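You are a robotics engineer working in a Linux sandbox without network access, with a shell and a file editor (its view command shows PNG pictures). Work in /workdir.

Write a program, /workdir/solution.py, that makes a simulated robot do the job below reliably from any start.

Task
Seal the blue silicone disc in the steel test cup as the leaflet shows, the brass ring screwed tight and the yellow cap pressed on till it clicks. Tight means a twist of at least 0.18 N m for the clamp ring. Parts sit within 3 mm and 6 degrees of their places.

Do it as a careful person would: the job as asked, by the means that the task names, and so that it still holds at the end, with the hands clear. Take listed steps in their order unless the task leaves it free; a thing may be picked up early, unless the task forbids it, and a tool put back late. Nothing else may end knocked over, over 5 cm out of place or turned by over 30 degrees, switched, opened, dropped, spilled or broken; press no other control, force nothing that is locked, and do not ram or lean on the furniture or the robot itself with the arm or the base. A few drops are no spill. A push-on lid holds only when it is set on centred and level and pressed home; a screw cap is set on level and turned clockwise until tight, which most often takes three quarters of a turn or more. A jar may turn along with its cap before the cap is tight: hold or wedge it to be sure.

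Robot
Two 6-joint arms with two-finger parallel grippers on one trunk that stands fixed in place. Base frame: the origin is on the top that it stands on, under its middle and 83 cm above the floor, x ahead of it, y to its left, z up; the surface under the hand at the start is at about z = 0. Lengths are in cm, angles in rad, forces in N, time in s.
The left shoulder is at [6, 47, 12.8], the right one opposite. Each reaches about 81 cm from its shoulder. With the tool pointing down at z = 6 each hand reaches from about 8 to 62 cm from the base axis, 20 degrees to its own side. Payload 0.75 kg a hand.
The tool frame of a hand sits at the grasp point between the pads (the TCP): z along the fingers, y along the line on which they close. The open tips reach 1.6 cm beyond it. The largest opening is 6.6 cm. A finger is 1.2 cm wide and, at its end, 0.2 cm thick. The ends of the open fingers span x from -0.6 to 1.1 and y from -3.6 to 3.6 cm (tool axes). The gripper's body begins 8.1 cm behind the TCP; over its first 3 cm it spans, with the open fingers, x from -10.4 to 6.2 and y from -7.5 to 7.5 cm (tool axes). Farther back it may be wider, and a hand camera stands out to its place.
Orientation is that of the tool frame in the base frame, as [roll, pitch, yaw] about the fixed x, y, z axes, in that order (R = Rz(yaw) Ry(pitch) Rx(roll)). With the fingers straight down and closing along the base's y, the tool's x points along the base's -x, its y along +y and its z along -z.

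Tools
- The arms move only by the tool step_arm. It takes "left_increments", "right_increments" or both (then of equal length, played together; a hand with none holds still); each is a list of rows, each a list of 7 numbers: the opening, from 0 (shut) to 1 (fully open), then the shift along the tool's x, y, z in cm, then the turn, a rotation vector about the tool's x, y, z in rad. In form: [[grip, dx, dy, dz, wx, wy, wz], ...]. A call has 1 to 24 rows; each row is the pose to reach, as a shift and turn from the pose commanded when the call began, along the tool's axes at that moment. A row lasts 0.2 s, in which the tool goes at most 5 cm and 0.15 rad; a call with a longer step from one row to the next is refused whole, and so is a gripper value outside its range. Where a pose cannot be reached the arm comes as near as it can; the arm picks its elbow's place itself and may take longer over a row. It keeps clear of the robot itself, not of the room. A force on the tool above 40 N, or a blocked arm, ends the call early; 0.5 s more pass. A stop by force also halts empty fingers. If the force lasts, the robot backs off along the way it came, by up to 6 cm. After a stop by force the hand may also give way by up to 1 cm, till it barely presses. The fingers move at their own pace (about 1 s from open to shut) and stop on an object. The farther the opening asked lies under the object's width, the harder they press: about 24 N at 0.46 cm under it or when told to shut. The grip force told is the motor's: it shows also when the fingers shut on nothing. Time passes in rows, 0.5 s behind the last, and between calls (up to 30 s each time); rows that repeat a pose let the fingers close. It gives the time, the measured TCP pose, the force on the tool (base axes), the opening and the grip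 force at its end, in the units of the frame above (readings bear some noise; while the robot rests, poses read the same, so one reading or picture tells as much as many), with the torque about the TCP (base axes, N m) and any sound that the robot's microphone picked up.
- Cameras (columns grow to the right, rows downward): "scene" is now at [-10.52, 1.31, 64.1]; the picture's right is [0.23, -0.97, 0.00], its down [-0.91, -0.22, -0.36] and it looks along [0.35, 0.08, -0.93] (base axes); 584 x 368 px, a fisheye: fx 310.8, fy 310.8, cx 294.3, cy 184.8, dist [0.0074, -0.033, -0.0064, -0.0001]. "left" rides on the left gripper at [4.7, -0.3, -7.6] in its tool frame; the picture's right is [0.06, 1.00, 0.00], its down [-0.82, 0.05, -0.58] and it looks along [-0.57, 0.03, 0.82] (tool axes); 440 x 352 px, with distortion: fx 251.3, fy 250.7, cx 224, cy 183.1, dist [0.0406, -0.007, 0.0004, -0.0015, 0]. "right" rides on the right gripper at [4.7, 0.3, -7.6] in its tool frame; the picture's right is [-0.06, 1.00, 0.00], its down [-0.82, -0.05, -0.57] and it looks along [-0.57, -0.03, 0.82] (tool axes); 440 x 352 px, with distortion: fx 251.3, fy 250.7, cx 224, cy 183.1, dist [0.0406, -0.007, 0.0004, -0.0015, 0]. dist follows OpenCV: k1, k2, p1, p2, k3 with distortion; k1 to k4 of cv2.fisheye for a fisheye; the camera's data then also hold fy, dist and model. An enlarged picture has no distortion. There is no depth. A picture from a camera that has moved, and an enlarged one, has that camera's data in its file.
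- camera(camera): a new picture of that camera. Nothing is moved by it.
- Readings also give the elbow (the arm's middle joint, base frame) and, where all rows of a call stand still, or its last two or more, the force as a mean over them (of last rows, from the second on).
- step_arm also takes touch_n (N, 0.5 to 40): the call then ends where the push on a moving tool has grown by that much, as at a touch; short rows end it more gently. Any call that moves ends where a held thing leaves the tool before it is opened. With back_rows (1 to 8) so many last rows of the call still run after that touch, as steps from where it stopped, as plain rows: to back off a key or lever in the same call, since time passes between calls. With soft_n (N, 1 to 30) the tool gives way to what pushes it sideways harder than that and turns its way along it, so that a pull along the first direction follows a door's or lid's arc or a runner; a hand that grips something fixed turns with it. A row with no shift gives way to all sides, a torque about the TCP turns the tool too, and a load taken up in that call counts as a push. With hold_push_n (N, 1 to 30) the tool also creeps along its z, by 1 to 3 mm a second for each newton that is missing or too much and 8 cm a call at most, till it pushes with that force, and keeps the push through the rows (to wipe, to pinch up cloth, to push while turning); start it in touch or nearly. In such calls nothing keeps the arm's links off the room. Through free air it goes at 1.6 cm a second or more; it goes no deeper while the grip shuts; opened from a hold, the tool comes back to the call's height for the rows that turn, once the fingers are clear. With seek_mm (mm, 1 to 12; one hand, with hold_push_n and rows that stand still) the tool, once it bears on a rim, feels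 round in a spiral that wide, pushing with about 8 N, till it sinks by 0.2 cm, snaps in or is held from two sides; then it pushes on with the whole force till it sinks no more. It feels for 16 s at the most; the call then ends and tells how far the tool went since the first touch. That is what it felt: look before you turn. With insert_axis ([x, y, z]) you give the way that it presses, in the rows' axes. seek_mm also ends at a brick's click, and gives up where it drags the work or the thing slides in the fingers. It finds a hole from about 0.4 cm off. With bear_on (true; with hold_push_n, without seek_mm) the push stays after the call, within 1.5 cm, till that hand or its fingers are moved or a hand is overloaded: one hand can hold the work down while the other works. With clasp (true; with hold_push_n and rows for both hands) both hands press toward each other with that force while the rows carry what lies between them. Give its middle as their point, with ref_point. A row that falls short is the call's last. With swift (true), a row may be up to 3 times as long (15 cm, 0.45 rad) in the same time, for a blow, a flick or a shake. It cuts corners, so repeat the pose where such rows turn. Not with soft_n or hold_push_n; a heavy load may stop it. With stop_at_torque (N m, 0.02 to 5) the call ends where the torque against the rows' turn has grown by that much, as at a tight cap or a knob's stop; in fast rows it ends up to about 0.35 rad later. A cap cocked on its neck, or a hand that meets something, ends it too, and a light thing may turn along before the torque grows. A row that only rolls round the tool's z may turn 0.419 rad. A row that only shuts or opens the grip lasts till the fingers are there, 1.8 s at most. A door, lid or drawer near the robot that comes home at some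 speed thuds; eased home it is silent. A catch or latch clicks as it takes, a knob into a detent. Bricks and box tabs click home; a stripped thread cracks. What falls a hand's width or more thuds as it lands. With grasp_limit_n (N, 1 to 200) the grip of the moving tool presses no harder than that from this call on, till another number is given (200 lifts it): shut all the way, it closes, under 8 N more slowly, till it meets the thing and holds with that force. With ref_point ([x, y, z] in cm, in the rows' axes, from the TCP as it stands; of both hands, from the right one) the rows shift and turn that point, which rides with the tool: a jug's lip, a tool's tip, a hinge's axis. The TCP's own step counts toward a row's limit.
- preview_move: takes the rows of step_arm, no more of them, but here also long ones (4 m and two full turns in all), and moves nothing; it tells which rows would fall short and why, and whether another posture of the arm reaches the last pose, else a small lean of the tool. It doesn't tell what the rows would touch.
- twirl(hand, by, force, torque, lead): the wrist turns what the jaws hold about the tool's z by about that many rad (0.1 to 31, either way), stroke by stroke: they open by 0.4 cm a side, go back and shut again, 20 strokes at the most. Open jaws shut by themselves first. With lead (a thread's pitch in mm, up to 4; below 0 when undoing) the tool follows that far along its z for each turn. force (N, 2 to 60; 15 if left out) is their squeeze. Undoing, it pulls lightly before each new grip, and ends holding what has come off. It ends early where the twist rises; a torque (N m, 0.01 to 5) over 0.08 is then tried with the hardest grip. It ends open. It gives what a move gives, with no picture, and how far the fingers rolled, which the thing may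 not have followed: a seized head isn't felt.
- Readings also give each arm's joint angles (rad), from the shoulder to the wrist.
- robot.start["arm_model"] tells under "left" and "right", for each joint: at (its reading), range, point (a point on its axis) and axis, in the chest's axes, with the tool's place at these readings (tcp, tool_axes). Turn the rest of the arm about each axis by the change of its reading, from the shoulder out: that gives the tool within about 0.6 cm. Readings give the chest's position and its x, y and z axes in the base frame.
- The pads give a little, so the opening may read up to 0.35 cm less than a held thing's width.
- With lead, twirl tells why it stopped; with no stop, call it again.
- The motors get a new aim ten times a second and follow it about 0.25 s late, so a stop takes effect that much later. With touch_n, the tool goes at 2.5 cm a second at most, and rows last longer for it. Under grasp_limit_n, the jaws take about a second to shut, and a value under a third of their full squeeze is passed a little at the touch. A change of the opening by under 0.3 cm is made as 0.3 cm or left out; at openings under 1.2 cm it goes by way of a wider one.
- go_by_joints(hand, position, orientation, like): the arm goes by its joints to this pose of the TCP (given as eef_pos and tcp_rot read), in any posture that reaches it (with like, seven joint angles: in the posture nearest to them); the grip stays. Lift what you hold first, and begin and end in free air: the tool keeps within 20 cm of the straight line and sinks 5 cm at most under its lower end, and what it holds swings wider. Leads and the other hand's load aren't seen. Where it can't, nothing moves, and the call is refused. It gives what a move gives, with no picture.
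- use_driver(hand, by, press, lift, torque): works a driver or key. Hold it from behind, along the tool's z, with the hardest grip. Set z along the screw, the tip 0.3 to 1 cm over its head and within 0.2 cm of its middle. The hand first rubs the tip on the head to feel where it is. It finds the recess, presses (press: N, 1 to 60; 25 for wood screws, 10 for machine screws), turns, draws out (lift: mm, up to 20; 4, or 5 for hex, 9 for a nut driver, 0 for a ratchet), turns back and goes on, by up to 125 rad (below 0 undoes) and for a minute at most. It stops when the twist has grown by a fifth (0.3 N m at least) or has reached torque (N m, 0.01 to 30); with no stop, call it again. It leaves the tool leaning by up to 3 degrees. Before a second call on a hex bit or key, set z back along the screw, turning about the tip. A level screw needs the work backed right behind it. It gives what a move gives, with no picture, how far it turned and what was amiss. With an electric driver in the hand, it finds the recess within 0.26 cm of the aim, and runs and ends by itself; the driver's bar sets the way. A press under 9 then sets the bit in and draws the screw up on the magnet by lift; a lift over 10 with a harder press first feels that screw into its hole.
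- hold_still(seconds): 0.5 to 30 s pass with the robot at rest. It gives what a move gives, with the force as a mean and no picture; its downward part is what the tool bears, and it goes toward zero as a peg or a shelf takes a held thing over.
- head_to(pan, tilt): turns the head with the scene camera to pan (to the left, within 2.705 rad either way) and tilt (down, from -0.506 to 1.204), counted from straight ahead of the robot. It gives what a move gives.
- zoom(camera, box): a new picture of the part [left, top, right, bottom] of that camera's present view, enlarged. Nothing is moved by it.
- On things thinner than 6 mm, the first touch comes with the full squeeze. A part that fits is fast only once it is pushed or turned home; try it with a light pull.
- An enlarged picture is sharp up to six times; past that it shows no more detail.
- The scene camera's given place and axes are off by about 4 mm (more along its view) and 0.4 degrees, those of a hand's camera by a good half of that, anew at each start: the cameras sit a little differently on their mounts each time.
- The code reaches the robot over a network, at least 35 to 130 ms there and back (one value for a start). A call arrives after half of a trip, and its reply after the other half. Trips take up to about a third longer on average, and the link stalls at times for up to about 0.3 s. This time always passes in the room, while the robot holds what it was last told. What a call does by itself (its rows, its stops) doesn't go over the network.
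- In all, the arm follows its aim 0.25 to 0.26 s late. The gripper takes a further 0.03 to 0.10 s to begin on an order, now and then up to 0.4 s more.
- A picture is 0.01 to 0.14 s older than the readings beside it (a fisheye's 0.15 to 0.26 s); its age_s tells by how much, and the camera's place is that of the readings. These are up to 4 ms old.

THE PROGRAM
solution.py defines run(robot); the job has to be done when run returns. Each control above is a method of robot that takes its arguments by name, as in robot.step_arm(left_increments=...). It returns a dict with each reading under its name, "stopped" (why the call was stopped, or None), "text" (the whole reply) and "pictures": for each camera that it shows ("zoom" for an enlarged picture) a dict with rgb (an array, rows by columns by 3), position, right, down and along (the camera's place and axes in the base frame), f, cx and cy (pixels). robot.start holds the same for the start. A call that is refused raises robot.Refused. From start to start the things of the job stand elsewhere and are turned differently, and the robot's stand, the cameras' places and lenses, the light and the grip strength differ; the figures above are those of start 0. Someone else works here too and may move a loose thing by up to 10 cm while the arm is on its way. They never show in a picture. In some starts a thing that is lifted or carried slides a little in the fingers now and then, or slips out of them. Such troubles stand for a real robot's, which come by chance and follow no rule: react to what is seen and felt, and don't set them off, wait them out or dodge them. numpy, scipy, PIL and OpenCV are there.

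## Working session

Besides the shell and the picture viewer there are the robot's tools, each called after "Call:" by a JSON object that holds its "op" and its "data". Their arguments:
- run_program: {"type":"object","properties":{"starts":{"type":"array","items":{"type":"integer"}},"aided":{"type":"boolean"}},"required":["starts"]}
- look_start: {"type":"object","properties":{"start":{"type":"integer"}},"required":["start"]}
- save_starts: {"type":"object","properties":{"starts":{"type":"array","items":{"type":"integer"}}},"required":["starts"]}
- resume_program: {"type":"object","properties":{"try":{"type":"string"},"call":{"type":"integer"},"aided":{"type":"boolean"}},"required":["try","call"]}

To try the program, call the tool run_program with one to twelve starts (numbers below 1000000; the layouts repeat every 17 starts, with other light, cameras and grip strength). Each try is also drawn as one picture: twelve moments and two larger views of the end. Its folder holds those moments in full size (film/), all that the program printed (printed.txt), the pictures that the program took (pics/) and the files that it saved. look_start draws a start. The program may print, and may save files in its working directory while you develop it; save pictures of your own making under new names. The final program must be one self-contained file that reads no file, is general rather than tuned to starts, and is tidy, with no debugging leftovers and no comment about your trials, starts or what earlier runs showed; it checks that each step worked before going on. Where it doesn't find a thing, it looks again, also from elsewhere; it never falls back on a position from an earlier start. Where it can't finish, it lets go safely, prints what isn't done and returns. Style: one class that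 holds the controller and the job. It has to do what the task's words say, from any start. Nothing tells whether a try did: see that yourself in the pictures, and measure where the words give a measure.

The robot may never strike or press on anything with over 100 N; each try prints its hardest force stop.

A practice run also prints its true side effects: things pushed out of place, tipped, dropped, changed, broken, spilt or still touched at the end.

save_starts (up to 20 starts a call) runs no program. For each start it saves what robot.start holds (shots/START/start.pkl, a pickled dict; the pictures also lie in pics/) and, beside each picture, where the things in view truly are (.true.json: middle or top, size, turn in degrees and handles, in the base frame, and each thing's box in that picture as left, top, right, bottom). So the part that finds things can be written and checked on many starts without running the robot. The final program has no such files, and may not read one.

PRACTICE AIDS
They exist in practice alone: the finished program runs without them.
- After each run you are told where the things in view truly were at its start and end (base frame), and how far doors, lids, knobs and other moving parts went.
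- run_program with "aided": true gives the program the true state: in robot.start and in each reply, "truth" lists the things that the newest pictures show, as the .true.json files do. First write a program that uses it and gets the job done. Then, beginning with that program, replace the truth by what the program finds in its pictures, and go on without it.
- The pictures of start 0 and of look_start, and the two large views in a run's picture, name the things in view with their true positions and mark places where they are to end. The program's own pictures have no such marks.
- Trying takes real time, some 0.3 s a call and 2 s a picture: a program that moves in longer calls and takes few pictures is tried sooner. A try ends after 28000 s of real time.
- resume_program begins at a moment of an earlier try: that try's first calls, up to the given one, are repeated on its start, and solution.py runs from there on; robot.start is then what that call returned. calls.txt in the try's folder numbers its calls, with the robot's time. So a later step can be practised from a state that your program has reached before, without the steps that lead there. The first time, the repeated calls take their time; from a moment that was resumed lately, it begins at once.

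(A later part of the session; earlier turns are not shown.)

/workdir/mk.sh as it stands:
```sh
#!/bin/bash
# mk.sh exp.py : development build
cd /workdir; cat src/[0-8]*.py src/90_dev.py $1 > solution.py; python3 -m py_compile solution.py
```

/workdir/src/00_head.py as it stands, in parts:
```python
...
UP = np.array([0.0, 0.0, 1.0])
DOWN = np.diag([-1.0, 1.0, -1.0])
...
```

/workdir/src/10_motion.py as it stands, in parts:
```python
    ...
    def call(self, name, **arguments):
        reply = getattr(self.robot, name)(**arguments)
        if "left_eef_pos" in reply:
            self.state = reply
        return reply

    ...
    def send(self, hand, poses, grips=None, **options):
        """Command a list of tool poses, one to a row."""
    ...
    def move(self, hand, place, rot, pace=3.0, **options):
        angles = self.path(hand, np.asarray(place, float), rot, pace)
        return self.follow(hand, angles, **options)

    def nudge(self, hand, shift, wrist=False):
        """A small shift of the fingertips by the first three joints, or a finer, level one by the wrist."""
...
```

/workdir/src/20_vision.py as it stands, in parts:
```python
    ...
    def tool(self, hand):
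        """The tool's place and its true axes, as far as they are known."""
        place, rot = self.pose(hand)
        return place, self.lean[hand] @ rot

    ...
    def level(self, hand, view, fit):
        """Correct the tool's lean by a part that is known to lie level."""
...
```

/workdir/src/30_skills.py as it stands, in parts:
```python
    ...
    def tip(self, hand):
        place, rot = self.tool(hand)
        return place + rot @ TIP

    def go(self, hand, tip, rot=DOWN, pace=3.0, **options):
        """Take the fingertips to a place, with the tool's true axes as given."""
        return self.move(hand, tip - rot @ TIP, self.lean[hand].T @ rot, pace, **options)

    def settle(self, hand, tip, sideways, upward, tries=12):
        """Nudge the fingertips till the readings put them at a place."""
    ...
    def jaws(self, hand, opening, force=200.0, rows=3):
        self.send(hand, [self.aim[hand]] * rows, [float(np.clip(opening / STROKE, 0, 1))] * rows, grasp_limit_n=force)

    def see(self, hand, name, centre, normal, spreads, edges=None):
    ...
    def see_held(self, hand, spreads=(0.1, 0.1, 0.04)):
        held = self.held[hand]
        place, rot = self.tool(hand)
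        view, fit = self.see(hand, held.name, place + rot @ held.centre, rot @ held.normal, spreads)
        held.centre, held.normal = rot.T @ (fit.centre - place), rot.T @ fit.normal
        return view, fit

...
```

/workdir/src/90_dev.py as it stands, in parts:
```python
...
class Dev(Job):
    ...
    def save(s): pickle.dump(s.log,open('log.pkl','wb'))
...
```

Call:
{"op": "run_program", "data": {"starts": [8,12], "aided": true}}

```text
start 8: the program ran to its end; ended at 132 s after 92 calls; force stops 0; side effects: none; picture: runs/021_start8/film.png
truly, at the start (base frame, cm): test cup middle [21.3, 4.2, 2.2], turned -59.0 degrees; desiccant capsule middle [28.5, 26.5, 1.8], turned -82.0 degrees; flat gasket middle [21.1, 25.4, 1.7], turned -82.0 degrees; silicone disc middle [22.2, 17.5, 1.7], turned -82.0 degrees; flat gasket middle [29.7, 18.6, 1.7], turned -82.0 degrees; slip ring middle [18.6, -16.2, 2.0], turned -113.0 degrees; clamp ring middle [40.5, -21.3, 1.2], turned 25.0 degrees; dust cap middle [25.9, -7.1, 0.6], turned 59.0 degrees; table sign middle [54.0, 28.0, 5.5], turned -174.0 degrees; parts board middle [24.6, 21.9, 0.9], turned -82.0 degrees; parts board middle [19.9, -21.1, 0.9], turned -113.0 degrees; wiring chart middle [65.0, 42.7, 17.6], turned 180.0 degrees; rubber strip middle [35.0, 60.0, 1.9], turned 180.0 degrees; strip fixture middle [54.0, 58.8, 3.7], turned 180.0 degrees; parts board middle [35.0, 60.5, 0.8], turned 180.0 degrees; sealed pad case middle [32.2, -42.5, 1.6], turned -86.0 degrees
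truly, at the end (base frame, cm): test cup middle [21.3, 4.2, 2.2], turned -59.0 degrees; desiccant capsule middle [28.5, 26.5, 1.8], turned -82.0 degrees; flat gasket middle [21.1, 25.0, 1.7], turned -78.0 degrees; silicone disc middle [22.2, 17.5, 1.7], turned -82.0 degrees; flat gasket middle [29.6, 18.7, 1.7], turned -79.0 degrees; slip ring middle [18.6, -16.2, 2.0], turned -113.0 degrees; clamp ring middle [40.5, -21.3, 1.2], turned 25.0 degrees; dust cap middle [25.9, -7.1, 0.6], turned 59.0 degrees; parts board middle [24.6, 21.9, 0.9], turned -82.0 degrees; sealed button tin middle [23.5, -42.5, 1.7], turned -97.0 degrees; parts board middle [27.0, -42.5, 0.4], turned -90.0 degrees; sealed pad case middle [32.2, -42.5, 1.6], turned -86.0 degrees; table sign middle [54.0, 28.0, 5.5], turned -174.0 degrees; parts board middle [19.9, -21.1, 0.9], turned -113.0 degrees; rubber strip middle [35.0, 60.0, 1.9], turned 180.0 degrees; parts board middle [35.0, 60.5, 0.8], turned 180.0 degrees
-TIP [ 0.03 -0.31  1.67] tilt [-0.08 -0.41] q 0.51 seen 1.00 at [21.45 25.52  1.75]
--- 0 1 0.28 0
  calibrate (np.float64(0.8494623655913979), array([ 0.,  0., -0.]))
50 73s gasket in tool-TIP [-0.04 -0.05  1.68] tilt [-0.36  0.05] q 0.94 seen 1.00 at [29.94 19.07  1.6 ]
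  calibrate (np.float64(0.9032258064516129), array([ 0.,  0., -0.]))
52 75s gasket in tool-TIP [ 0.02 -0.08 -0.31] tilt [-0.27 -0.05] q 0.85 seen 1.00 at [29.89 19.08  1.61]
  settled 8,3 8,3 4,3
shut 4.15 3.1
56 81s gasket in tool-TIP [-0.01  0.02 -0.28] tilt [-0.16  0.36] q 0.87 seen 0.83 at [29.92 19.1   1.58]
57 STOPPED stopped in row 3 (left hand): the held thing left the tool; the commanded pose is now the measured one
lift [-0.19  0.01  1.18] 2.74 0.2
--- 0 1 0.28 0
  calibrate (np.float64(0.8695652173913043), array([-0.06, -0.01,  0.13]))
61 88s gasket in tool-TIP [-0.11 -0.38  1.78] tilt [-0.02 -0.28] q 0.53 seen 1.00 at [21.47 25.5   1.8 ]
--- 0 1 0.42 0
  calibrate (np.float64(0.8695652173913043), array([-0.06, -0.01,  0.13]))
63 91s gasket in tool-TIP [0.06 0.06 1.81] tilt [-0.26  0.1 ] q 0.91 seen 1.00 at [29.94 19.11  1.59]
  calibrate (np.float64(0.8695652173913043), array([-0.06, -0.01,  0.13]))
65 93s gasket in tool-TIP [ 0.15  0.07 -0.32] tilt [0.03 0.13] q 0.82 seen 1.00 at [29.89 19.12  1.61]
  settled 17,-10 11,13 18,9 11,-5 17,8 18,1 11,1 4,-1
shut 4.15 2.8
74 106s gasket in tool-TIP [-0.02  0.02 -0.39] tilt [-0.02  0.49] q 0.88 seen 0.83 at [29.91 19.14  1.6 ]
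75 STOPPED stopped in row 4 (left hand): the held thing left the tool; the commanded pose is now the measured one
lift [-0.12 -0.    1.09] 2.76 0.0
--- 0 2 0.35 0
  calibrate (np.float64(0.8695652173913043), array([-0.07, -0.01,  0.15]))
79 113s gasket in tool-TIP [ 0.17 -0.19  1.81] tilt [-0.07 -0.28] q 0.48 seen 1.00 at [21.47 25.54  1.77]
--- 0 3 0.35 0
  calibrate (np.float64(0.8695652173913043), array([-0.07, -0.01,  0.15]))
81 116s gasket in tool-TIP [-0.25 -0.09  1.75] tilt [-0.07  0.01] q 0.87 seen 1.00 at [29.99 19.07  1.58]
  calibrate (np.float64(0.8695652173913043), array([-0.07, -0.01,  0.15]))
83 118s gasket in tool-TIP [ 0.15  0.11 -0.33] tilt [ 0.12 -0.07] q 0.85 seen 1.00 at [29.95 19.05  1.58]
  settled 19,-2 7,-5 18,-9 10,2 4,2
shut 4.13 3.7
89 127s gasket in tool-TIP [ 0.11  0.01 -0.36] tilt [-0.37 -0.11] q 0.89 seen 0.84 at [29.84 19.08  1.58]
90 STOPPED stopped in row 4 (left hand): the held thing left the tool; the commanded pose is now the measured one
lift [-0.16  0.18  0.92] 2.83 0.0

start 12: the program ran to its end; ended at 137 s after 87 calls; force stops 0; side effects: none; picture: runs/021_start12/film.png
truly, at the start (base frame, cm): test cup middle [26.6, -2.7, 2.2], turned -9.0 degrees; desiccant capsule middle [30.9, 19.7, 1.8], turned -89.0 degrees; flat gasket middle [23.4, 19.7, 1.7], turned -89.0 degrees; silicone disc middle [23.4, 11.7, 1.7], turned -89.0 degrees; flat gasket middle [30.9, 11.7, 1.7], turned -89.0 degrees; slip ring middle [18.1, -16.6, 2.0], turned -106.0 degrees; clamp ring middle [27.9, -27.3, 1.8], turned -119.0 degrees; dust cap middle [18.7, -3.8, 0.6], turned -39.0 degrees; parts board middle [26.4, 15.7, 0.9], turned -89.0 degrees; parts board middle [19.9, -21.3, 0.9], turned -106.0 degrees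; table sign middle [54.0, 28.0, 5.5], turned -174.0 degrees; sealed pad case middle [32.2, -42.5, 1.6], turned -86.0 degrees; sealed button tin middle [23.5, -42.5, 1.7], turned -97.0 degrees; parts board middle [27.0, -42.5, 0.4], turned -90.0 degrees; leaflet middle [70.4, -1.5, 13.3], turned -92.0 degrees
truly, at the end (base frame, cm): test cup middle [26.6, -2.7, 2.2], turned -9.0 degrees; desiccant capsule middle [30.9, 19.7, 1.8], turned -89.0 degrees; flat gasket middle [23.3, 19.6, 1.7], turned -96.0 degrees; silicone disc middle [23.4, 11.6, 1.7], turned -89.0 degrees; flat gasket middle [31.3, 11.6, 1.7], turned -98.0 degrees; slip ring middle [18.1, -16.6, 2.0], turned -106.0 degrees; clamp ring middle [27.9, -27.3, 1.8], turned -119.0 degrees; dust cap middle [18.7, -3.8, 0.6], turned -39.0 degrees; parts board middle [26.4, 15.7, 0.9], turned -89.0 degrees; sealed button tin middle [23.5, -42.5, 1.7], turned -97.0 degrees; parts board middle [27.0, -42.5, 0.4], turned -90.0 degrees; sealed pad case middle [32.2, -42.5, 1.6], turned -86.0 degrees; table sign middle [54.0, 28.0, 5.5], turned -174.0 degrees; parts board middle [19.9, -21.3, 0.9], turned -106.0 degrees; leaflet middle [70.4, -1.5, 13.3], turned -92.0 degrees; sixth island drawer middle [8.2, -16.0, -17.1], slid to 0.0 (shut 0.0, open 36.0)
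truly, parts that move: sixth island drawer slides from 0 (shut) to 360 (open) mm: 0 at the start, 0 to 0 on the way, 0 at the end
[30.55 10.83  1.75]
33 STOPPED stopped in row 4 (left hand): the held thing left the tool; the commanded pose is now the measured one
lift [-0.03 -0.03  1.11] 2.34 0.0
--- 0 1 0.42 0
37 60s gasket in tool-TIP [ 0.31 -0.27  1.91] tilt [-0.08  0.44] q 1.00 seen 1.00 at [22.99 18.83  1.73]
39 63s gasket in tool-TIP [-0.02 -0.   -0.32] tilt [0.22 0.5 ] q 0.85 seen 1.00 at [23.01 18.81  1.71]
  settled 2,-10 11,-13 11,-1 5,-2
shut 4.16 3.5
44 71s gasket in tool-TIP [ 0.02  0.01 -0.38] tilt [0.15 0.87] q 0.87 seen 0.84 at [22.93 18.89  1.73]
45 STOPPED stopped in row 4 (left hand): the held thing left the tool; the commanded pose is now the measured one
lift [ 0.02 -0.19  1.28] 3.07 0.1
--- 0 1 0.28 0
49 78s gasket in tool-TIP [-0.59 -0.39  2.05] tilt [ 0.56 -0.24] q 0.63 seen 1.00 at [30.86 10.87  1.46]
51 81s gasket in tool-TIP [ 0.26 -0.13 -0.59] tilt [ 0.37 -0.12] q 0.44 seen 1.00 at [30.82 10.83  1.63]
  settled 30,31 10,25 9,-1 7,-1 20,-3 2,-3
shut 4.1 3.6
58 92s gasket in tool-TIP [-0.07  0.01 -0.33] tilt [ 2.65 -3.28] q 0.71 seen 0.83 at [30.9  10.84  1.74]
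59 STOPPED stopped in row 3 (left hand): the held thing left the tool; the commanded pose is now the measured one
lift [ 0.03 -0.03  1.26] 2.56 0.1
--- 0 1 0.28 0
63 100s gasket in tool-TIP [-0.07 -0.68  2.09] tilt [0.21 0.14] q 0.93 seen 1.00 at [23.09 18.65  1.73]
65 103s gasket in tool-TIP [-0.05 -0.19 -0.63] tilt [0.57 0.21] q 0.84 seen 1.00 at [23.09 18.77  1.71]
  settled 20,35 37,-16 12,-1 4,-2
shut 4.16 4.2
70 110s gasket in tool-TIP [-0.01  0.01 -0.26] tilt [0.64 0.42] q 0.78 seen 0.84 at [23.06 18.75  1.72]
71 STOPPED stopped in row 3 (left hand): the held thing left the tool; the commanded pose is now the measured one
lift [ 0.14 -0.14  1.23] 2.62 0.0
--- 0 1 0.42 0
75 118s gasket in tool-TIP [-0.22 -0.44  1.65] tilt [ 0.19 -0.04] q 0.51 seen 1.00 at [30.91 10.75  1.77]
--- 0 2 0.35 0
77 121s gasket in tool-TIP [ 0.27 -0.21  2.08] tilt [-0.01  0.32] q 0.94 seen 1.00 at [23.02 18.73  1.71]
79 124s gasket in tool-TIP [ 0.05 -0.03 -0.31] tilt [0.27 0.36] q 0.81 seen 1.00 at [22.99 18.71  1.72]
  settled 6,-4 6,-3
shut 4.13 4.5
82 128s gasket in tool-TIP [ 0.05 -0.   -0.31] tilt [0.1  0.06] q 0.81 seen 0.82 at [23.01 18.69  1.69]
83 STOPPED stopped in row 4 (left hand): the held thing left the tool; the commanded pose is now the measured one
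lift [-0.18  0.15  1.24] 1.79 0.0
--- 0 3 0.35 0
87 137s gasket in tool-TIP [-0.2  -0.52  1.69] tilt [ 0.17 -0.12] q 0.51 seen 1.00 at [30.93 10.72  1.77]
```

```bash
cd /workdir; for d in runs/021* runs/022*; do echo $d; cat $d/printed.txt | sed 's/ seen.*//;s/in tool-TIP//' | cut -c1-130; done
```

```text
runs/021_start12
  calibrate (np.float64(1.0), array([-0.05,  0.06,  0.63]))
6 13s capsule  [ 0.06 -0.23  3.85] tilt [-3.27  0.15] q 0.86
--- 0 1 0.35 0
8 16s gasket  [ 0.2  -0.52  1.83] tilt [0.03 0.48] q 0.99
10 19s gasket  [ 0.09  0.09 -0.29] tilt [0.22 0.52] q 0.85
  settled 13,-6 19,6 8,4 7,3 7,2 14,3 3,2
shut 4.16 3.6
18 31s gasket  [-0.05  0.01 -0.36] tilt [0.16 0.84] q 0.83
19 STOPPED stopped in row 4 (left hand): the held thing left the tool; the commanded pose is now the measured one
lift [-0.05  0.04  1.17] 2.46 0.0
--- 0 1 0.35 0
23 39s gasket  [ 0.06 -0.28  1.93] tilt [-0.14  0.29] q 0.97
25 41s gasket  [ 0.17  0.16 -0.3 ] tilt [0.02 0.32] q 0.85
  settled 23,-5 25,30 2,17 7,20 10,3 3,2
shut 4.16 3.5
32 52s gasket  [ 0.    0.01 -0.37] tilt [-0.08  1.06] q 0.85
33 STOPPED stopped in row 4 (left hand): the held thing left the tool; the commanded pose is now the measured one
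lift [-0.03 -0.03  1.11] 2.34 0.0
--- 0 1 0.42 0
37 60s gasket  [ 0.31 -0.27  1.91] tilt [-0.08  0.44] q 1.00
39 63s gasket  [-0.02 -0.   -0.32] tilt [0.22 0.5 ] q 0.85
  settled 2,-10 11,-13 11,-1 5,-2
shut 4.16 3.5
44 71s gasket  [ 0.02  0.01 -0.38] tilt [0.15 0.87] q 0.87
45 STOPPED stopped in row 4 (left hand): the held thing left the tool; the commanded pose is now the measured one
lift [ 0.02 -0.19  1.28] 3.07 0.1
--- 0 1 0.28 0
49 78s gasket  [-0.59 -0.39  2.05] tilt [ 0.56 -0.24] q 0.63
51 81s gasket  [ 0.26 -0.13 -0.59] tilt [ 0.37 -0.12] q 0.44
  settled 30,31 10,25 9,-1 7,-1 20,-3 2,-3
shut 4.1 3.6
58 92s gasket  [-0.07  0.01 -0.33] tilt [ 2.65 -3.28] q 0.71
59 STOPPED stopped in row 3 (left hand): the held thing left the tool; the commanded pose is now the measured one
lift [ 0.03 -0.03  1.26] 2.56 0.1
--- 0 1 0.28 0
63 100s gasket  [-0.07 -0.68  2.09] tilt [0.21 0.14] q 0.93
65 103s gasket  [-0.05 -0.19 -0.63] tilt [0.57 0.21] q 0.84
  settled 20,35 37,-16 12,-1 4,-2
shut 4.16 4.2
70 110s gasket  [-0.01  0.01 -0.26] tilt [0.64 0.42] q 0.78
71 STOPPED stopped in row 3 (left hand): the held thing left the tool; the commanded pose is now the measured one
lift [ 0.14 -0.14  1.23] 2.62 0.0
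--- 0 1 0.42 0
75 118s gasket  [-0.22 -0.44  1.65] tilt [ 0.19 -0.04] q 0.51
--- 0 2 0.35 0
77 121s gasket  [ 0.27 -0.21  2.08] tilt [-0.01  0.32] q 0.94
79 124s gasket  [ 0.05 -0.03 -0.31] tilt [0.27 0.36] q 0.81
  settled 6,-4 6,-3
shut 4.13 4.5
82 128s gasket  [ 0.05 -0.   -0.31] tilt [0.1  0.06] q 0.81
83 STOPPED stopped in row 4 (left hand): the held thing left the tool; the commanded pose is now the measured one
lift [-0.18  0.15  1.24] 1.79 0.0
--- 0 3 0.35 0
87 137s gasket  [-0.2  -0.52  1.69] tilt [ 0.17 -0.12] q 0.51
runs/021_start8
  calibrate (np.float64(0.8734177215189873), array([0.02, 0.29, 0.33]))
6 12s capsule  [0.09 0.98 4.24] tilt [-0.54 -3.03] q 0.84
--- 0 1 0.35 0
  calibrate (np.float64(0.43010752688172044), array([ 0.,  0., -0.]))
8 15s gasket  [ 0.01 -0.08  1.87] tilt [-0.43  0.08] q 0.98
  calibrate (np.float64(0.46236559139784944), array([ 0.,  0., -0.]))
10 17s gasket  [ 0.05 -0.1  -0.44] tilt [-0.35  0.06] q 0.85
  settled 12,9 3,-10 4,-1
shut 4.15 1.1
14 23s gasket  [ 0.03  0.01 -0.32] tilt [-0.54 -0.15] q 0.83
lift [0.02 0.06 1.08] 4.15 1.2
16 25s gasket  [ 0.02  0.01 -0.21] tilt [-2.32  2.19] q 0.87
18 STOPPED stopped in row 6 (left hand): the held thing left the tool; the commanded pose is now the measured one
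lift [0.03 0.1  1.22] 2.16 0.0
--- 0 1 0.35 0
  calibrate (np.float64(0.8494623655913979), array([-0.05, -0.01,  0.1 ]))
22 35s gasket  [ 0.08 -0.19  1.73] tilt [-0.4  -0.07] q 0.99
  calibrate (np.float64(0.8602150537634409), array([-0.05, -0.01,  0.1 ]))
24 37s gasket  [ 0.08 -0.11 -0.31] tilt [-0.35 -0.1 ] q 0.87
  settled 14,-4 10,-0 10,-2 9,-1 9,-4 0,-5 3,12 5,11 12,4 3,3
shut 4.15 3.5
35 53s gasket  [ 0.05  0.01 -0.39] tilt [-0.6  -0.47] q 0.84
lift [-0.05  0.04  1.16] 4.08 0.7
37 54s gasket  [-0.    0.02 -0.05] tilt [-3.37  1.57] q 1.00
lift [ 0.09 -0.03  1.18] 4.08 1.3
40 59s gasket  [-0.01  0.02 -0.04] tilt [-2.56  0.58] q 1.00
  settled 9,-9 9,-8 10,-11 4,-2
--- 0 1 0.42 0
  calibrate (np.float64(0.8817204301075269), array([ 0.,  0., -0.]))
48 70s gasket  [ 0.03 -0.31  1.67] tilt [-0.08 -0.41] q 0.51
--- 0 1 0.28 0
  calibrate (np.float64(0.8494623655913979), array([ 0.,  0., -0.]))
50 73s gasket  [-0.04 -0.05  1.68] tilt [-0.36  0.05] q 0.94
  calibrate (np.float64(0.9032258064516129), array([ 0.,  0., -0.]))
52 75s gasket  [ 0.02 -0.08 -0.31] tilt [-0.27 -0.05] q 0.85
  settled 8,3 8,3 4,3
shut 4.15 3.1
56 81s gasket  [-0.01  0.02 -0.28] tilt [-0.16  0.36] q 0.87
57 STOPPED stopped in row 3 (left hand): the held thing left the tool; the commanded pose is now the measured one
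lift [-0.19  0.01  1.18] 2.74 0.2
--- 0 1 0.28 0
  calibrate (np.float64(0.8695652173913043), array([-0.06, -0.01,  0.13]))
61 88s gasket  [-0.11 -0.38  1.78] tilt [-0.02 -0.28] q 0.53
--- 0 1 0.42 0
  calibrate (np.float64(0.8695652173913043), array([-0.06, -0.01,  0.13]))
63 91s gasket  [0.06 0.06 1.81] tilt [-0.26  0.1 ] q 0.91
  calibrate (np.float64(0.8695652173913043), array([-0.06, -0.01,  0.13]))
65 93s gasket  [ 0.15  0.07 -0.32] tilt [0.03 0.13] q 0.82
  settled 17,-10 11,13 18,9 11,-5 17,8 18,1 11,1 4,-1
shut 4.15 2.8
74 106s gasket  [-0.02  0.02 -0.39] tilt [-0.02  0.49] q 0.88
75 STOPPED stopped in row 4 (left hand): the held thing left the tool; the commanded pose is now the measured one
lift [-0.12 -0.    1.09] 2.76 0.0
--- 0 2 0.35 0
  calibrate (np.float64(0.8695652173913043), array([-0.07, -0.01,  0.15]))
79 113s gasket  [ 0.17 -0.19  1.81] tilt [-0.07 -0.28] q 0.48
--- 0 3 0.35 0
  calibrate (np.float64(0.8695652173913043), array([-0.07, -0.01,  0.15]))
81 116s gasket  [-0.25 -0.09  1.75] tilt [-0.07  0.01] q 0.87
  calibrate (np.float64(0.8695652173913043), array([-0.07, -0.01,  0.15]))
83 118s gasket  [ 0.15  0.11 -0.33] tilt [ 0.12 -0.07] q 0.85
  settled 19,-2 7,-5 18,-9 10,2 4,2
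shut 4.13 3.7
89 127s gasket  [ 0.11  0.01 -0.36] tilt [-0.37 -0.11] q 0.89
90 STOPPED stopped in row 4 (left hand): the held thing left the tool; the commanded pose is now the measured one
lift [-0.16  0.18  0.92] 2.83 0.0
runs/022*cat: 'runs/022*/printed.txt': No such file or directory
```

```bash
cd /workdir && cat > p3.py <<'E'
def run(robot):
    j=Dev(robot)
    j.call('head_to',pan=0,tilt=1.2)
    j.move('right',[22,-36,25],DOWN); j.move('left',[22,34,25],DOWN)
    T=j.call('camera',camera='scene')['truth']
    top=lambda n,k=0:[np.r_[t['centre'][:2],t['foot_top_z'][1]] for t in T if t['name']==n][k]
    h='left'; cup=top('desiccant capsule')
    j.go(h,cup+4*UP)
    v,f=j.see(h,'capsule',cup,UP,(.8,.4,.05)); j.level(h,v,f); off=f.centre-cup
    def series(tag,n=10):
        out=['%.2f/%.1f'%(j.state['left_opening'],j.state['left_finger_force'])]
        for _ in range(n):
            r=j.call('head_to',pan=0,tilt=1.2); out.append('%.2f/%.1f'%(j.state['left_opening'],j.state['left_finger_force']))
        print(tag,'%.1f'%j.state['time'],*out)
    for name,full,k in(('gasket','flat gasket',0),('disc','silicone disc',0)):
        g=top(full,k)+off; depth=.4
        j.grip[h]=.8; j.go(h,g+2*UP); v,f=j.see(h,name,g,UP,(.5,.3,.015))
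        goal=f.centre-depth*UP
        j.go(h,goal,pace=.7); v,f=j.see(h,name,f.centre,UP,(.2,.1,.015)); goal=f.centre-depth*UP; j.settle(h,goal,.05,.06)
        for w,force in((0,1),(0,1),(4.1,200),(4.0,200),(0,5),(0,200),(4.1,1),(0,1)):
            j.jaws(h,w,force,6); series(f'{name} w{w} f{force}')
            r=j.call('camera',camera='left'); print('   ',[(t['centre'],t['yaw']) for t in r['truth'] if t['name']==full])
            j.jaws(h,5,200)
        j.go(h,g+4*UP)
    j.save()
E
./mk.sh p3.py
```

```text
(no output)
```

Call:
{"op": "run_program", "data": {"starts": [12], "aided": true}}

```text
start 12: the program ran to its end; ended at 301 s after 240 calls; force stops 0; side effects: none; picture: runs/022_start12/film.png
truly, at the start (base frame, cm): test cup middle [26.6, -2.7, 2.2], turned -9.0 degrees; desiccant capsule middle [30.9, 19.7, 1.8], turned -89.0 degrees; flat gasket middle [23.4, 19.7, 1.7], turned -89.0 degrees; silicone disc middle [23.4, 11.7, 1.7], turned -89.0 degrees; flat gasket middle [30.9, 11.7, 1.7], turned -89.0 degrees; slip ring middle [18.1, -16.6, 2.0], turned -106.0 degrees; clamp ring middle [27.9, -27.3, 1.8], turned -119.0 degrees; dust cap middle [18.7, -3.8, 0.6], turned -39.0 degrees; parts board middle [26.4, 15.7, 0.9], turned -89.0 degrees; parts board middle [19.9, -21.3, 0.9], turned -106.0 degrees; table sign middle [54.0, 28.0, 5.5], turned -174.0 degrees; sealed pad case middle [32.2, -42.5, 1.6], turned -86.0 degrees; sealed button tin middle [23.5, -42.5, 1.7], turned -97.0 degrees; parts board middle [27.0, -42.5, 0.4], turned -90.0 degrees; leaflet middle [70.4, -1.5, 13.3], turned -92.0 degrees
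truly, at the end (base frame, cm): test cup middle [26.6, -2.7, 2.2], turned -9.0 degrees; desiccant capsule middle [30.9, 19.8, 1.8], turned -90.0 degrees; flat gasket middle [23.4, 19.8, 1.7], turned -90.0 degrees; silicone disc middle [23.5, 11.5, 1.7], turned -90.0 degrees; flat gasket middle [30.9, 11.8, 1.7], turned -90.0 degrees; slip ring middle [18.1, -16.6, 2.0], turned -106.0 degrees; clamp ring middle [27.9, -27.3, 1.8], turned -119.0 degrees; dust cap middle [18.7, -3.8, 0.6], turned -39.0 degrees; parts board middle [26.4, 15.7, 0.9], turned -90.0 degrees; sealed button tin middle [23.5, -42.5, 1.7], turned -97.0 degrees; parts board middle [27.0, -42.5, 0.4], turned -90.0 degrees; sealed pad case middle [32.2, -42.5, 1.6], turned -86.0 degrees; parts board middle [19.9, -21.3, 0.9], turned -106.0 degrees; table sign middle [54.0, 28.0, 5.5], turned -174.0 degrees; sixth island drawer middle [8.2, -16.0, -17.1], slid to 0.0 (shut 0.0, open 36.0)
truly, parts that move: sixth island drawer slides from 0 (shut) to 360 (open) mm: 0 at the start, 0 to 0 on the way, 0 at the end
t w4.0 f200 96.0 4.13/8.4 4.13/8.6 4.13/8.9 4.13/9.4 4.13/9.3 4.13/8.7 4.13/8.9 4.13/9.0 4.13/8.7 4.13/9.1 4.13/9.0
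    [([23.4, 19.7, 1.7], -90.0), ([30.9, 11.8, 1.7], -90.0)]
gasket w0 f5 111.8 4.16/4.2 4.16/3.9 4.16/4.1 4.16/4.5 4.16/3.9 4.16/4.2 4.16/4.9 4.16/4.2 4.16/4.8 4.16/4.5 4.16/4.1
    [([23.4, 19.8, 1.7], -90.0), ([30.9, 11.7, 1.7], -90.0)]
gasket w0 f200 127.0 4.06/33.2 4.06/32.9 4.06/32.6 4.06/32.9 4.06/32.8 4.06/32.8 4.06/32.6 4.06/32.8 4.06/33.1 4.06/33.1 4.06/32.8
    [([23.4, 19.7, 1.7], -90.0), ([30.9, 11.7, 1.7], -90.0)]
gasket w4.1 f1 143.0 4.16/3.5 4.16/3.6 4.16/3.4 4.16/3.8 4.16/3.4 4.16/3.7 4.16/3.5 4.16/3.3 4.16/3.4 4.16/2.8 4.16/3.5
    [([23.4, 19.7, 1.7], -90.0), ([30.9, 11.8, 1.7], -89.0)]
gasket w0 f1 158.8 4.16/3.3 4.16/3.6 4.16/3.9 4.16/3.2 4.16/2.8 4.16/2.9 4.16/3.7 4.16/3.7 4.16/3.8 4.16/3.7 4.16/3.8
    [([23.4, 19.8, 1.7], -90.0), ([30.9, 11.8, 1.7], -89.0)]
128 165s disc in tool-TIP [ 0.17 -0.67  1.92] tilt [0.05 0.38] q 0.88 seen 1.00 at [22.96 10.71  1.7 ]
130 167s disc in tool-TIP [ 0.16  0.03 -0.55] tilt [-0.12  0.67] q 0.77 seen 1.00 at [22.95 10.74  1.7 ]
  settled 17,15 16,26 22,-16 7,-7 21,5 5,2
disc w0 f1 189.2 4.16/2.6 4.16/2.6 4.16/2.7 4.16/1.9 4.16/2.6 4.16/2.6 4.16/2.3 4.16/2.7 4.16/2.5 4.16/2.5 4.16/2.1
    [([23.5, 11.6, 1.8], -90.0)]
disc w0 f1 204.9 4.16/3.5 4.16/3.3 4.16/3.3 4.16/3.3 4.16/3.4 4.16/3.3 4.16/3.3 4.16/3.1 4.16/3.4 4.16/3.6 4.16/3.3
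    [([23.5, 11.5, 1.7], -90.0)]
162 STOPPED stopped in row 3 (left hand): the held thing left the tool; the commanded pose is now the measured one
disc w4.1 f200 219.4 4.06/30.8 4.06/30.5 4.06/31.3 4.06/30.9 4.06/30.7 4.06/31.4 4.06/31.0 4.06/31.1 4.06/30.9 4.06/30.9 4.06/30.3
    [([23.5, 11.5, 1.7], -90.0)]
disc w4.0 f200 234.8 4.10/8.6 4.10/8.4 4.10/8.4 4.10/8.3 4.10/8.0 4.10/8.6 4.10/8.1 4.10/7.6 4.10/7.7 4.10/8.3 4.10/8.6
    [([23.5, 11.5, 1.7], -90.0)]
disc w0 f5 250.6 4.13/6.3 4.13/7.0 4.13/6.2 4.13/6.6 4.13/7.4 4.13/6.3 4.13/6.4 4.13/7.3 4.13/6.6 4.13/6.7 4.13/7.0
    [([23.5, 11.5, 1.7], -90.0)]
disc w0 f200 266.0 4.06/32.8 4.06/32.5 4.06/33.3 4.06/32.2 4.03/32.8 4.03/33.4 4.03/32.3 4.03/33.0 4.03/32.9 4.03/32.8 4.03/32.2
    [([23.5, 11.5, 1.7], -90.0)]
disc w4.1 f1 281.5 4.16/3.0 4.16/3.3 4.16/3.6 4.16/3.5 4.16/3.6 4.16/3.2 4.16/3.6 4.16/3.7 4.16/3.1 4.16/3.3 4.16/3.5
    [([23.5, 11.4, 1.7], -90.0)]
disc w0 f1 297.2 4.16/3.4 4.16/3.4 4.16/3.7 4.16/3.4 4.16/3.2 4.16/2.6 4.16/3.0 4.16/2.8 4.16/2.9 4.16/3.5 4.16/2.8
    [([23.5, 11.5, 1.7], -90.0)]
```

```bash
cd /workdir; for d in runs/022*; do echo $d; cat $d/printed.txt | sed 's/ seen.*//;s/in tool-TIP//' | cut -c1-190; done
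```

```text
runs/022_start12
  calibrate (np.float64(1.0), array([-0.05,  0.06,  0.63]))
6 13s capsule  [ 0.06 -0.23  3.85] tilt [-3.26  0.12] q 0.86
8 16s gasket  [ 0.26 -0.43  1.86] tilt [-0.04  0.42] q 0.98
10 19s gasket  [-0.05 -0.03 -0.36] tilt [0.19 0.59] q 0.85
  settled 6,-4 10,-6 7,-4 5,-3 6,-4 8,-4 9,-4 7,-4 5,-4 8,-7 9,-5 3,-5
gasket w0 f1 49.6 4.16/3.5 4.16/3.6 4.16/3.5 4.16/4.2 4.16/3.4 4.16/3.6 4.16/3.4 4.16/3.8 4.16/3.9 4.16/3.0 4.16/3.4
    [([23.4, 19.7, 1.7], -90.0), ([30.9, 11.7, 1.7], -90.0)]
gasket w0 f1 65.3 4.16/3.5 4.16/3.4 4.16/3.3 4.16/3.8 4.16/3.5 4.16/2.6 4.16/3.3 4.16/3.4 4.16/3.3 4.16/3.7 4.16/3.2
    [([23.4, 19.7, 1.7], -90.0), ([30.9, 11.7, 1.7], -90.0)]
gasket w4.1 f200 80.5 4.16/3.2 4.16/2.8 4.16/3.7 4.16/3.2 4.16/3.3 4.16/3.3 4.16/2.9 4.16/3.4 4.16/2.7 4.16/3.1 4.16/3.5
    [([23.4, 19.7, 1.7], -90.0), ([30.9, 11.8, 1.7], -90.0)]
gasket w4.0 f200 96.0 4.13/8.4 4.13/8.6 4.13/8.9 4.13/9.4 4.13/9.3 4.13/8.7 4.13/8.9 4.13/9.0 4.13/8.7 4.13/9.1 4.13/9.0
    [([23.4, 19.7, 1.7], -90.0), ([30.9, 11.8, 1.7], -90.0)]
gasket w0 f5 111.8 4.16/4.2 4.16/3.9 4.16/4.1 4.16/4.5 4.16/3.9 4.16/4.2 4.16/4.9 4.16/4.2 4.16/4.8 4.16/4.5 4.16/4.1
    [([23.4, 19.8, 1.7], -90.0), ([30.9, 11.7, 1.7], -90.0)]
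gasket w0 f200 127.0 4.06/33.2 4.06/32.9 4.06/32.6 4.06/32.9 4.06/32.8 4.06/32.8 4.06/32.6 4.06/32.8 4.06/33.1 4.06/33.1 4.06/32.8
    [([23.4, 19.7, 1.7], -90.0), ([30.9, 11.7, 1.7], -90.0)]
gasket w4.1 f1 143.0 4.16/3.5 4.16/3.6 4.16/3.4 4.16/3.8 4.16/3.4 4.16/3.7 4.16/3.5 4.16/3.3 4.16/3.4 4.16/2.8 4.16/3.5
    [([23.4, 19.7, 1.7], -90.0), ([30.9, 11.8, 1.7], -89.0)]
gasket w0 f1 158.8 4.16/3.3 4.16/3.6 4.16/3.9 4.16/3.2 4.16/2.8 4.16/2.9 4.16/3.7 4.16/3.7 4.16/3.8 4.16/3.7 4.16/3.8
    [([23.4, 19.8, 1.7], -90.0), ([30.9, 11.8, 1.7], -89.0)]
128 165s disc  [ 0.17 -0.67  1.92] tilt [0.05 0.38] q 0.88
130 167s disc  [ 0.16  0.03 -0.55] tilt [-0.12  0.67] q 0.77
  settled 17,15 16,26 22,-16 7,-7 21,5 5,2
disc w0 f1 189.2 4.16/2.6 4.16/2.6 4.16/2.7 4.16/1.9 4.16/2.6 4.16/2.6 4.16/2.3 4.16/2.7 4.16/2.5 4.16/2.5 4.16/2.1
    [([23.5, 11.6, 1.8], -90.0)]
disc w0 f1 204.9 4.16/3.5 4.16/3.3 4.16/3.3 4.16/3.3 4.16/3.4 4.16/3.3 4.16/3.3 4.16/3.1 4.16/3.4 4.16/3.6 4.16/3.3
    [([23.5, 11.5, 1.7], -90.0)]
162 STOPPED stopped in row 3 (left hand): the held thing left the tool; the commanded pose is now the measured one
disc w4.1 f200 219.4 4.06/30.8 4.06/30.5 4.06/31.3 4.06/30.9 4.06/30.7 4.06/31.4 4.06/31.0 4.06/31.1 4.06/30.9 4.06/30.9 4.06/30.3
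    [([23.5, 11.5, 1.7], -90.0)]
disc w4.0 f200 234.8 4.10/8.6 4.10/8.4 4.10/8.4 4.10/8.3 4.10/8.0 4.10/8.6 4.10/8.1 4.10/7.6 4.10/7.7 4.10/8.3 4.10/8.6
    [([23.5, 11.5, 1.7], -90.0)]
disc w0 f5 250.6 4.13/6.3 4.13/7.0 4.13/6.2 4.13/6.6 4.13/7.4 4.13/6.3 4.13/6.4 4.13/7.3 4.13/6.6 4.13/6.7 4.13/7.0
    [([23.5, 11.5, 1.7], -90.0)]
disc w0 f200 266.0 4.06/32.8 4.06/32.5 4.06/33.3 4.06/32.2 4.03/32.8 4.03/33.4 4.03/32.3 4.03/33.0 4.03/32.9 4.03/32.8 4.03/32.2
    [([23.5, 11.5, 1.7], -90.0)]
disc w4.1 f1 281.5 4.16/3.0 4.16/3.3 4.16/3.6 4.16/3.5 4.16/3.6 4.16/3.2 4.16/3.6 4.16/3.7 4.16/3.1 4.16/3.3 4.16/3.5
    [([23.5, 11.4, 1.7], -90.0)]
disc w0 f1 297.2 4.16/3.4 4.16/3.4 4.16/3.7 4.16/3.4 4.16/3.2 4.16/2.6 4.16/3.0 4.16/2.8 4.16/2.9 4.16/3.5 4.16/2.8
    [([23.5, 11.5, 1.7], -90.0)]
```

```bash
cd /workdir && cat > p3.py <<'E'
def run(robot):
    j=Dev(robot)
    j.call('head_to',pan=0,tilt=1.2)
    j.move('right',[22,-36,25],DOWN); j.move('left',[22,34,25],DOWN)
    T=j.call('camera',camera='scene')['truth']
    top=lambda n,k=0:[np.r_[t['centre'][:2],t['foot_top_z'][1]] for t in T if t['name']==n][k]
    h='left'; cup=top('desiccant capsule')
    j.go(h,cup+4*UP)
    v,f=j.see(h,'capsule',cup,UP,(.8,.4,.05)); j.level(h,v,f); off=f.centre-cup
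    for name,full,k in(('disc','silicone disc',0),('gasket','flat gasket',0)):
        g=top(full,k)+off; depth=.4
        j.grip[h]=.8; j.go(h,g+2*UP); v,f=j.see(h,name,g,UP,(.5,.3,.015))
        goal=f.centre-depth*UP
        j.go(h,goal,pace=.7); v,f=j.see(h,name,f.centre,UP,(.2,.1,.015)); c=f.centre
        for depth in (.85,.75,.65,.55,.45,.37,.3,.23,.16,.1,.05):
            j.settle(h,c-depth*UP,.1,.04,5)
            j.jaws(h,4.0,200,4); F=[j.state['left_finger_force']]
            for _ in range(2): j.send(h,[j.aim[h]]); F.append(j.state['left_finger_force'])
            print(name,'rel',c-j.tip(h),j.state['left_opening'],'%.1f'%np.mean(F))
            j.jaws(h,5,200,2)
        v,f=j.see(h,name,c,UP,(.2,.1,.015)); c=f.centre
        j.settle(h,c-.45*UP,.06,.06); j.jaws(h,4.0,200,4); p,R=j.tool(h); t0=j.tip(h)
        j.held[h]=SimpleNamespace(name=name,centre=R.T@(f.centre-p)*[1,0,1],normal=R.T@f.normal)
        j.see_held(h)
        if name=='gasket':
            for dx in(.3,.6,0):
                j.nudge(h,t0+[dx,0,0]-j.tip(h)); print('drag',j.tip(h)-t0,j.state['left_opening'],j.state['left_finger_force']); j.see_held(h)
                r=j.call('camera',camera='left'); print('   ',[(t['name'][:5],t['centre'],t['yaw']) for t in r['truth']])
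        else:
            for dz in(1,1,.1):
                j.nudge(h,t0+[0,0,dz]-j.tip(h)); j.call('hold_still',seconds=4); print('lift',j.tip(h)-t0,j.state['left_opening'],j.state['left_finger_force']); j.see_held(h)
        j.jaws(h,5,200,2); j.held[h]=None
        j.go(h,g+4*UP)
    j.save()
E
./mk.sh p3.py
```

```text
(no output)
```

Call:
{"op": "run_program", "data": {"starts": [12], "aided": true}}

```text
start 12: the program ran to its end; ended at 257 s after 189 calls; force stops 0; side effects: none; picture: runs/023_start12/film.png
truly, at the start (base frame, cm): test cup middle [26.6, -2.7, 2.2], turned -9.0 degrees; desiccant capsule middle [30.9, 19.7, 1.8], turned -89.0 degrees; flat gasket middle [23.4, 19.7, 1.7], turned -89.0 degrees; silicone disc middle [23.4, 11.7, 1.7], turned -89.0 degrees; flat gasket middle [30.9, 11.7, 1.7], turned -89.0 degrees; slip ring middle [18.1, -16.6, 2.0], turned -106.0 degrees; clamp ring middle [27.9, -27.3, 1.8], turned -119.0 degrees; dust cap middle [18.7, -3.8, 0.6], turned -39.0 degrees; parts board middle [26.4, 15.7, 0.9], turned -89.0 degrees; parts board middle [19.9, -21.3, 0.9], turned -106.0 degrees; table sign middle [54.0, 28.0, 5.5], turned -174.0 degrees; sealed pad case middle [32.2, -42.5, 1.6], turned -86.0 degrees; sealed button tin middle [23.5, -42.5, 1.7], turned -97.0 degrees; parts board middle [27.0, -42.5, 0.4], turned -90.0 degrees; leaflet middle [70.4, -1.5, 13.3], turned -92.0 degrees
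truly, at the end (base frame, cm): test cup middle [26.6, -2.7, 2.2], turned -9.0 degrees; desiccant capsule middle [30.9, 19.8, 1.8], turned -90.0 degrees; flat gasket middle [23.3, 19.8, 1.7], turned -99.0 degrees; silicone disc middle [23.8, 11.8, 1.7], turned -98.0 degrees; flat gasket middle [31.0, 11.8, 1.7], turned -90.0 degrees; slip ring middle [18.1, -16.6, 2.0], turned -106.0 degrees; clamp ring middle [27.9, -27.3, 1.8], turned -119.0 degrees; dust cap middle [18.7, -3.8, 0.6], turned -39.0 degrees; parts board middle [26.5, 15.7, 0.9], turned -90.0 degrees; sealed button tin middle [23.5, -42.5, 1.7], turned -97.0 degrees; parts board middle [27.0, -42.5, 0.4], turned -90.0 degrees; sealed pad case middle [32.2, -42.5, 1.6], turned -86.0 degrees; parts board middle [19.9, -21.3, 0.9], turned -106.0 degrees; table sign middle [54.0, 28.0, 5.5], turned -174.0 degrees; rubber strip middle [35.0, 60.0, 1.9], turned 180.0 degrees; parts board middle [35.0, 60.5, 0.8], turned 180.0 degrees
truly, parts that move: sixth island drawer slides from 0 (shut) to 360 (open) mm: 0 at the start, 0 to 0 on the way, 0 at the end
]
  settled 23,-41 12,-10 7,-4 6,-3 7,-4 4,-3
178 246s gasket in tool-TIP [ 0.05  0.01 -0.44] tilt [0.01 0.42] q 0.84 seen 0.82 at [22.81 18.88  1.72]
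drag [ 0.07 -0.03 -0.05] 4.1 6.3
180 248s gasket in tool-TIP [ 0.05  0.01 -0.46] tilt [-0.01  0.77] q 0.82 seen 0.82 at [22.87 18.85  1.69]
    [('test ', [26.6, -2.7, 2.2], -9.0), ('desic', [30.9, 19.7, 1.8], -90.0), ('flat ', [23.3, 19.7, 1.7], -97.0), ('silic', [23.7, 11.8, 1.7], -98.0), ('flat ', [31.0, 11.8, 1.7], -89.0), ('slip ', [18.1, -16.6, 2.0], -106.0), ('clamp', [27.9, -27.3, 1.8], -119.0), ('dust ', [18.7, -3.8, 0.6], -39.0), ('parts', [26.4, 15.7, 0.9], -89.0), ('seale', [23.5, -42.5, 1.7], -97.0), ('parts', [27.0, -42.5, 0.4], -90.0), ('seale', [32.2, -42.5, 1.6], -86.0), ('parts', [19.9, -21.3, 0.9], -106.0), ('table', [54.0, 28.0, 5.5], -174.0), ('rubbe', [35.0, 60.0, 1.9], 180.0), ('parts', [35.0, 60.5, 0.8], 180.0)]
drag [ 0.4   0.1  -0.04] 4.1 6.8
183 250s gasket in tool-TIP [ 0.04  0.02 -0.47] tilt [0.35 1.21] q 0.78 seen 0.82 at [23.21 18.98  1.7 ]
    [('test ', [26.6, -2.7, 2.2], -9.0), ('desic', [31.0, 19.7, 1.8], -90.0), ('flat ', [23.6, 19.8, 1.7], -97.0), ('silic', [23.8, 11.8, 1.7], -98.0), ('flat ', [31.0, 11.7, 1.7], -90.0), ('slip ', [18.1, -16.6, 2.0], -106.0), ('clamp', [27.9, -27.3, 1.8], -119.0), ('dust ', [18.7, -3.8, 0.6], -39.0), ('parts', [26.5, 15.7, 0.9], -90.0), ('seale', [23.5, -42.5, 1.7], -97.0), ('parts', [27.0, -42.5, 0.4], -90.0), ('seale', [32.2, -42.5, 1.6], -86.0), ('parts', [19.9, -21.3, 0.9], -106.0), ('table', [54.0, 28.0, 5.5], -174.0), ('rubbe', [35.0, 60.0, 1.9], 180.0), ('parts', [35.0, 60.5, 0.8], 180.0)]
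185 STOPPED stopped in row 4 (left hand): the held thing left the tool; the commanded pose is now the measured one
drag [0.05 0.07 0.03] 4.26 0.0
186 253s gasket in tool-TIP [-0.08  0.   -0.32] tilt [-0.61  0.96] q 0.94 seen 0.85 at [22.98 18.94  1.62]
    [('test ', [26.6, -2.7, 2.2], -9.0), ('desic', [30.9, 19.8, 1.8], -90.0), ('flat ', [23.3, 19.8, 1.7], -99.0), ('silic', [23.8, 11.8, 1.7], -98.0), ('flat ', [31.0, 11.8, 1.7], -90.0), ('slip ', [18.1, -16.6, 2.0], -106.0), ('clamp', [27.9, -27.3, 1.8], -119.0), ('dust ', [18.7, -3.8, 0.6], -39.0), ('parts', [26.5, 15.7, 0.9], -90.0), ('seale', [23.5, -42.5, 1.7], -97.0), ('parts', [27.0, -42.5, 0.4], -90.0), ('seale', [32.2, -42.5, 1.6], -86.0), ('parts', [19.9, -21.3, 0.9], -106.0), ('table', [54.0, 28.0, 5.5], -174.0), ('rubbe', [35.0, 60.0, 1.9], 180.0), ('parts', [35.0, 60.5, 0.8], 180.0)]
```

```bash
cd /workdir; for d in runs/023*; do echo $d; cat $d/printed.txt | grep -v -i settled| sed 's/ seen 1.00//;s/in tool-TIP//' | cut -c1-220; done
```

```text
runs/023_start12
  calibrate (np.float64(1.0), array([-0.05,  0.06,  0.63]))
6 13s capsule  [ 0.06 -0.23  3.85] tilt [-3.26  0.12] q 0.86 at [30.97 19.17  2.5 ]
8 17s disc  [ 0.36 -0.57  1.85] tilt [0.15 0.41] q 0.96 at [22.95 10.74  1.75]
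10 19s disc  [-0.1  -0.14 -0.48] tilt [0.12 0.73] q 0.77 at [22.93 10.7   1.71]
disc rel [-0.08  0.08  0.8 ] 4.1 7.8
disc rel [-0.02  0.05  0.74] 4.1 8.0
disc rel [0.03 0.01 0.62] 4.1 8.4
disc rel [ 0.01 -0.01  0.5 ] 4.1 8.5
disc rel [-0.03  0.1   0.46] 4.1 8.3
disc rel [0.06 0.01 0.35] 4.1 8.6
disc rel [-0.01 -0.03  0.29] 4.1 8.1
disc rel [-0.07  0.01  0.2 ] 4.1 8.4
disc rel [-0.    0.02  0.19] 4.1 8.6
disc rel [ 0.03 -0.08  0.12] 4.1 8.1
disc rel [ 0.07 -0.08  0.08] 4.1 4.3
89 124s disc  [-0.39  0.03 -0.05] tilt [0.3  0.62] q 0.88 at [23.22 10.79  1.69]
92 127s disc  [ 0.01  0.01 -0.46] tilt [0.22 1.25] q 0.89 seen 0.78 at [23.29 10.77  1.72]
lift [-0.01 -0.07  1.06] 4.1 3.8
95 134s disc  [ 0.    0.01 -0.45] tilt [-0.22  2.5 ] q 0.95 seen 0.78 at [23.28 10.71  2.77]
lift [-0.03  0.04  0.98] 4.1 3.9
98 140s disc  [ 0.    0.01 -0.45] tilt [-0.26  2.41] q 0.93 seen 0.78 at [23.26 10.82  2.69]
lift [-0.05  0.12  0.1 ] 4.1 3.9
101 147s disc  [ 0.01  0.01 -0.46] tilt [0.44 1.15] q 0.89 seen 0.78 at [23.25 10.89  1.82]
105 153s gasket  [ 0.25 -0.21  2.  ] tilt [-0.05  0.44] q 0.98 at [23.01 18.87  1.72]
107 155s gasket  [ 0.03 -0.23 -0.48] tilt [0.14 0.53] q 0.85 at [22.98 18.88  1.71]
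gasket rel [0.07 0.1  0.79] 4.13 9.1
gasket rel [-0.    0.11  0.77] 4.13 8.9
gasket rel [0.05 0.04 0.65] 4.13 8.9
gasket rel [-0.03  0.03  0.56] 4.13 8.7
gasket rel [0.01 0.05 0.47] 4.13 8.8
gasket rel [-0.1  -0.02  0.34] 4.13 8.6
gasket rel [-0.09  0.01  0.34] 4.13 8.6
gasket rel [-0.08  0.05  0.2 ] 4.13 9.2
gasket rel [-0.02 -0.04  0.18] 4.13 8.9
gasket rel [-0.05 -0.    0.07] 4.1 8.7
gasket rel [-0.06  0.01  0.06] 4.06 7.0
171 237s gasket  [ 0.23  0.01 -0.04] tilt [0.08 0.42] q 0.88 at [22.82 18.88  1.69]
178 246s gasket  [ 0.05  0.01 -0.44] tilt [0.01 0.42] q 0.84 seen 0.82 at [22.81 18.88  1.72]
drag [ 0.07 -0.03 -0.05] 4.1 6.3
180 248s gasket  [ 0.05  0.01 -0.46] tilt [-0.01  0.77] q 0.82 seen 0.82 at [22.87 18.85  1.69]
    [('test ', [26.6, -2.7, 2.2], -9.0), ('desic', [30.9, 19.7, 1.8], -90.0), ('flat ', [23.3, 19.7, 1.7], -97.0), ('silic', [23.7, 11.8, 1.7], -98.0), ('flat ', [31.0, 11.8, 1.7], -89.0), ('slip ', [18.1, -16.6, 2.0], -
drag [ 0.4   0.1  -0.04] 4.1 6.8
183 250s gasket  [ 0.04  0.02 -0.47] tilt [0.35 1.21] q 0.78 seen 0.82 at [23.21 18.98  1.7 ]
    [('test ', [26.6, -2.7, 2.2], -9.0), ('desic', [31.0, 19.7, 1.8], -90.0), ('flat ', [23.6, 19.8, 1.7], -97.0), ('silic', [23.8, 11.8, 1.7], -98.0), ('flat ', [31.0, 11.7, 1.7], -90.0), ('slip ', [18.1, -16.6, 2.0], -
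185 STOPPED stopped in row 4 (left hand): the held thing left the tool; the commanded pose is now the measured one
drag [0.05 0.07 0.03] 4.26 0.0
186 253s gasket  [-0.08  0.   -0.32] tilt [-0.61  0.96] q 0.94 seen 0.85 at [22.98 18.94  1.62]
    [('test ', [26.6, -2.7, 2.2], -9.0), ('desic', [30.9, 19.8, 1.8], -90.0), ('flat ', [23.3, 19.8, 1.7], -99.0), ('silic', [23.8, 11.8, 1.7], -98.0), ('flat ', [31.0, 11.8, 1.7], -90.0), ('slip ', [18.1, -16.6, 2.0], -
```

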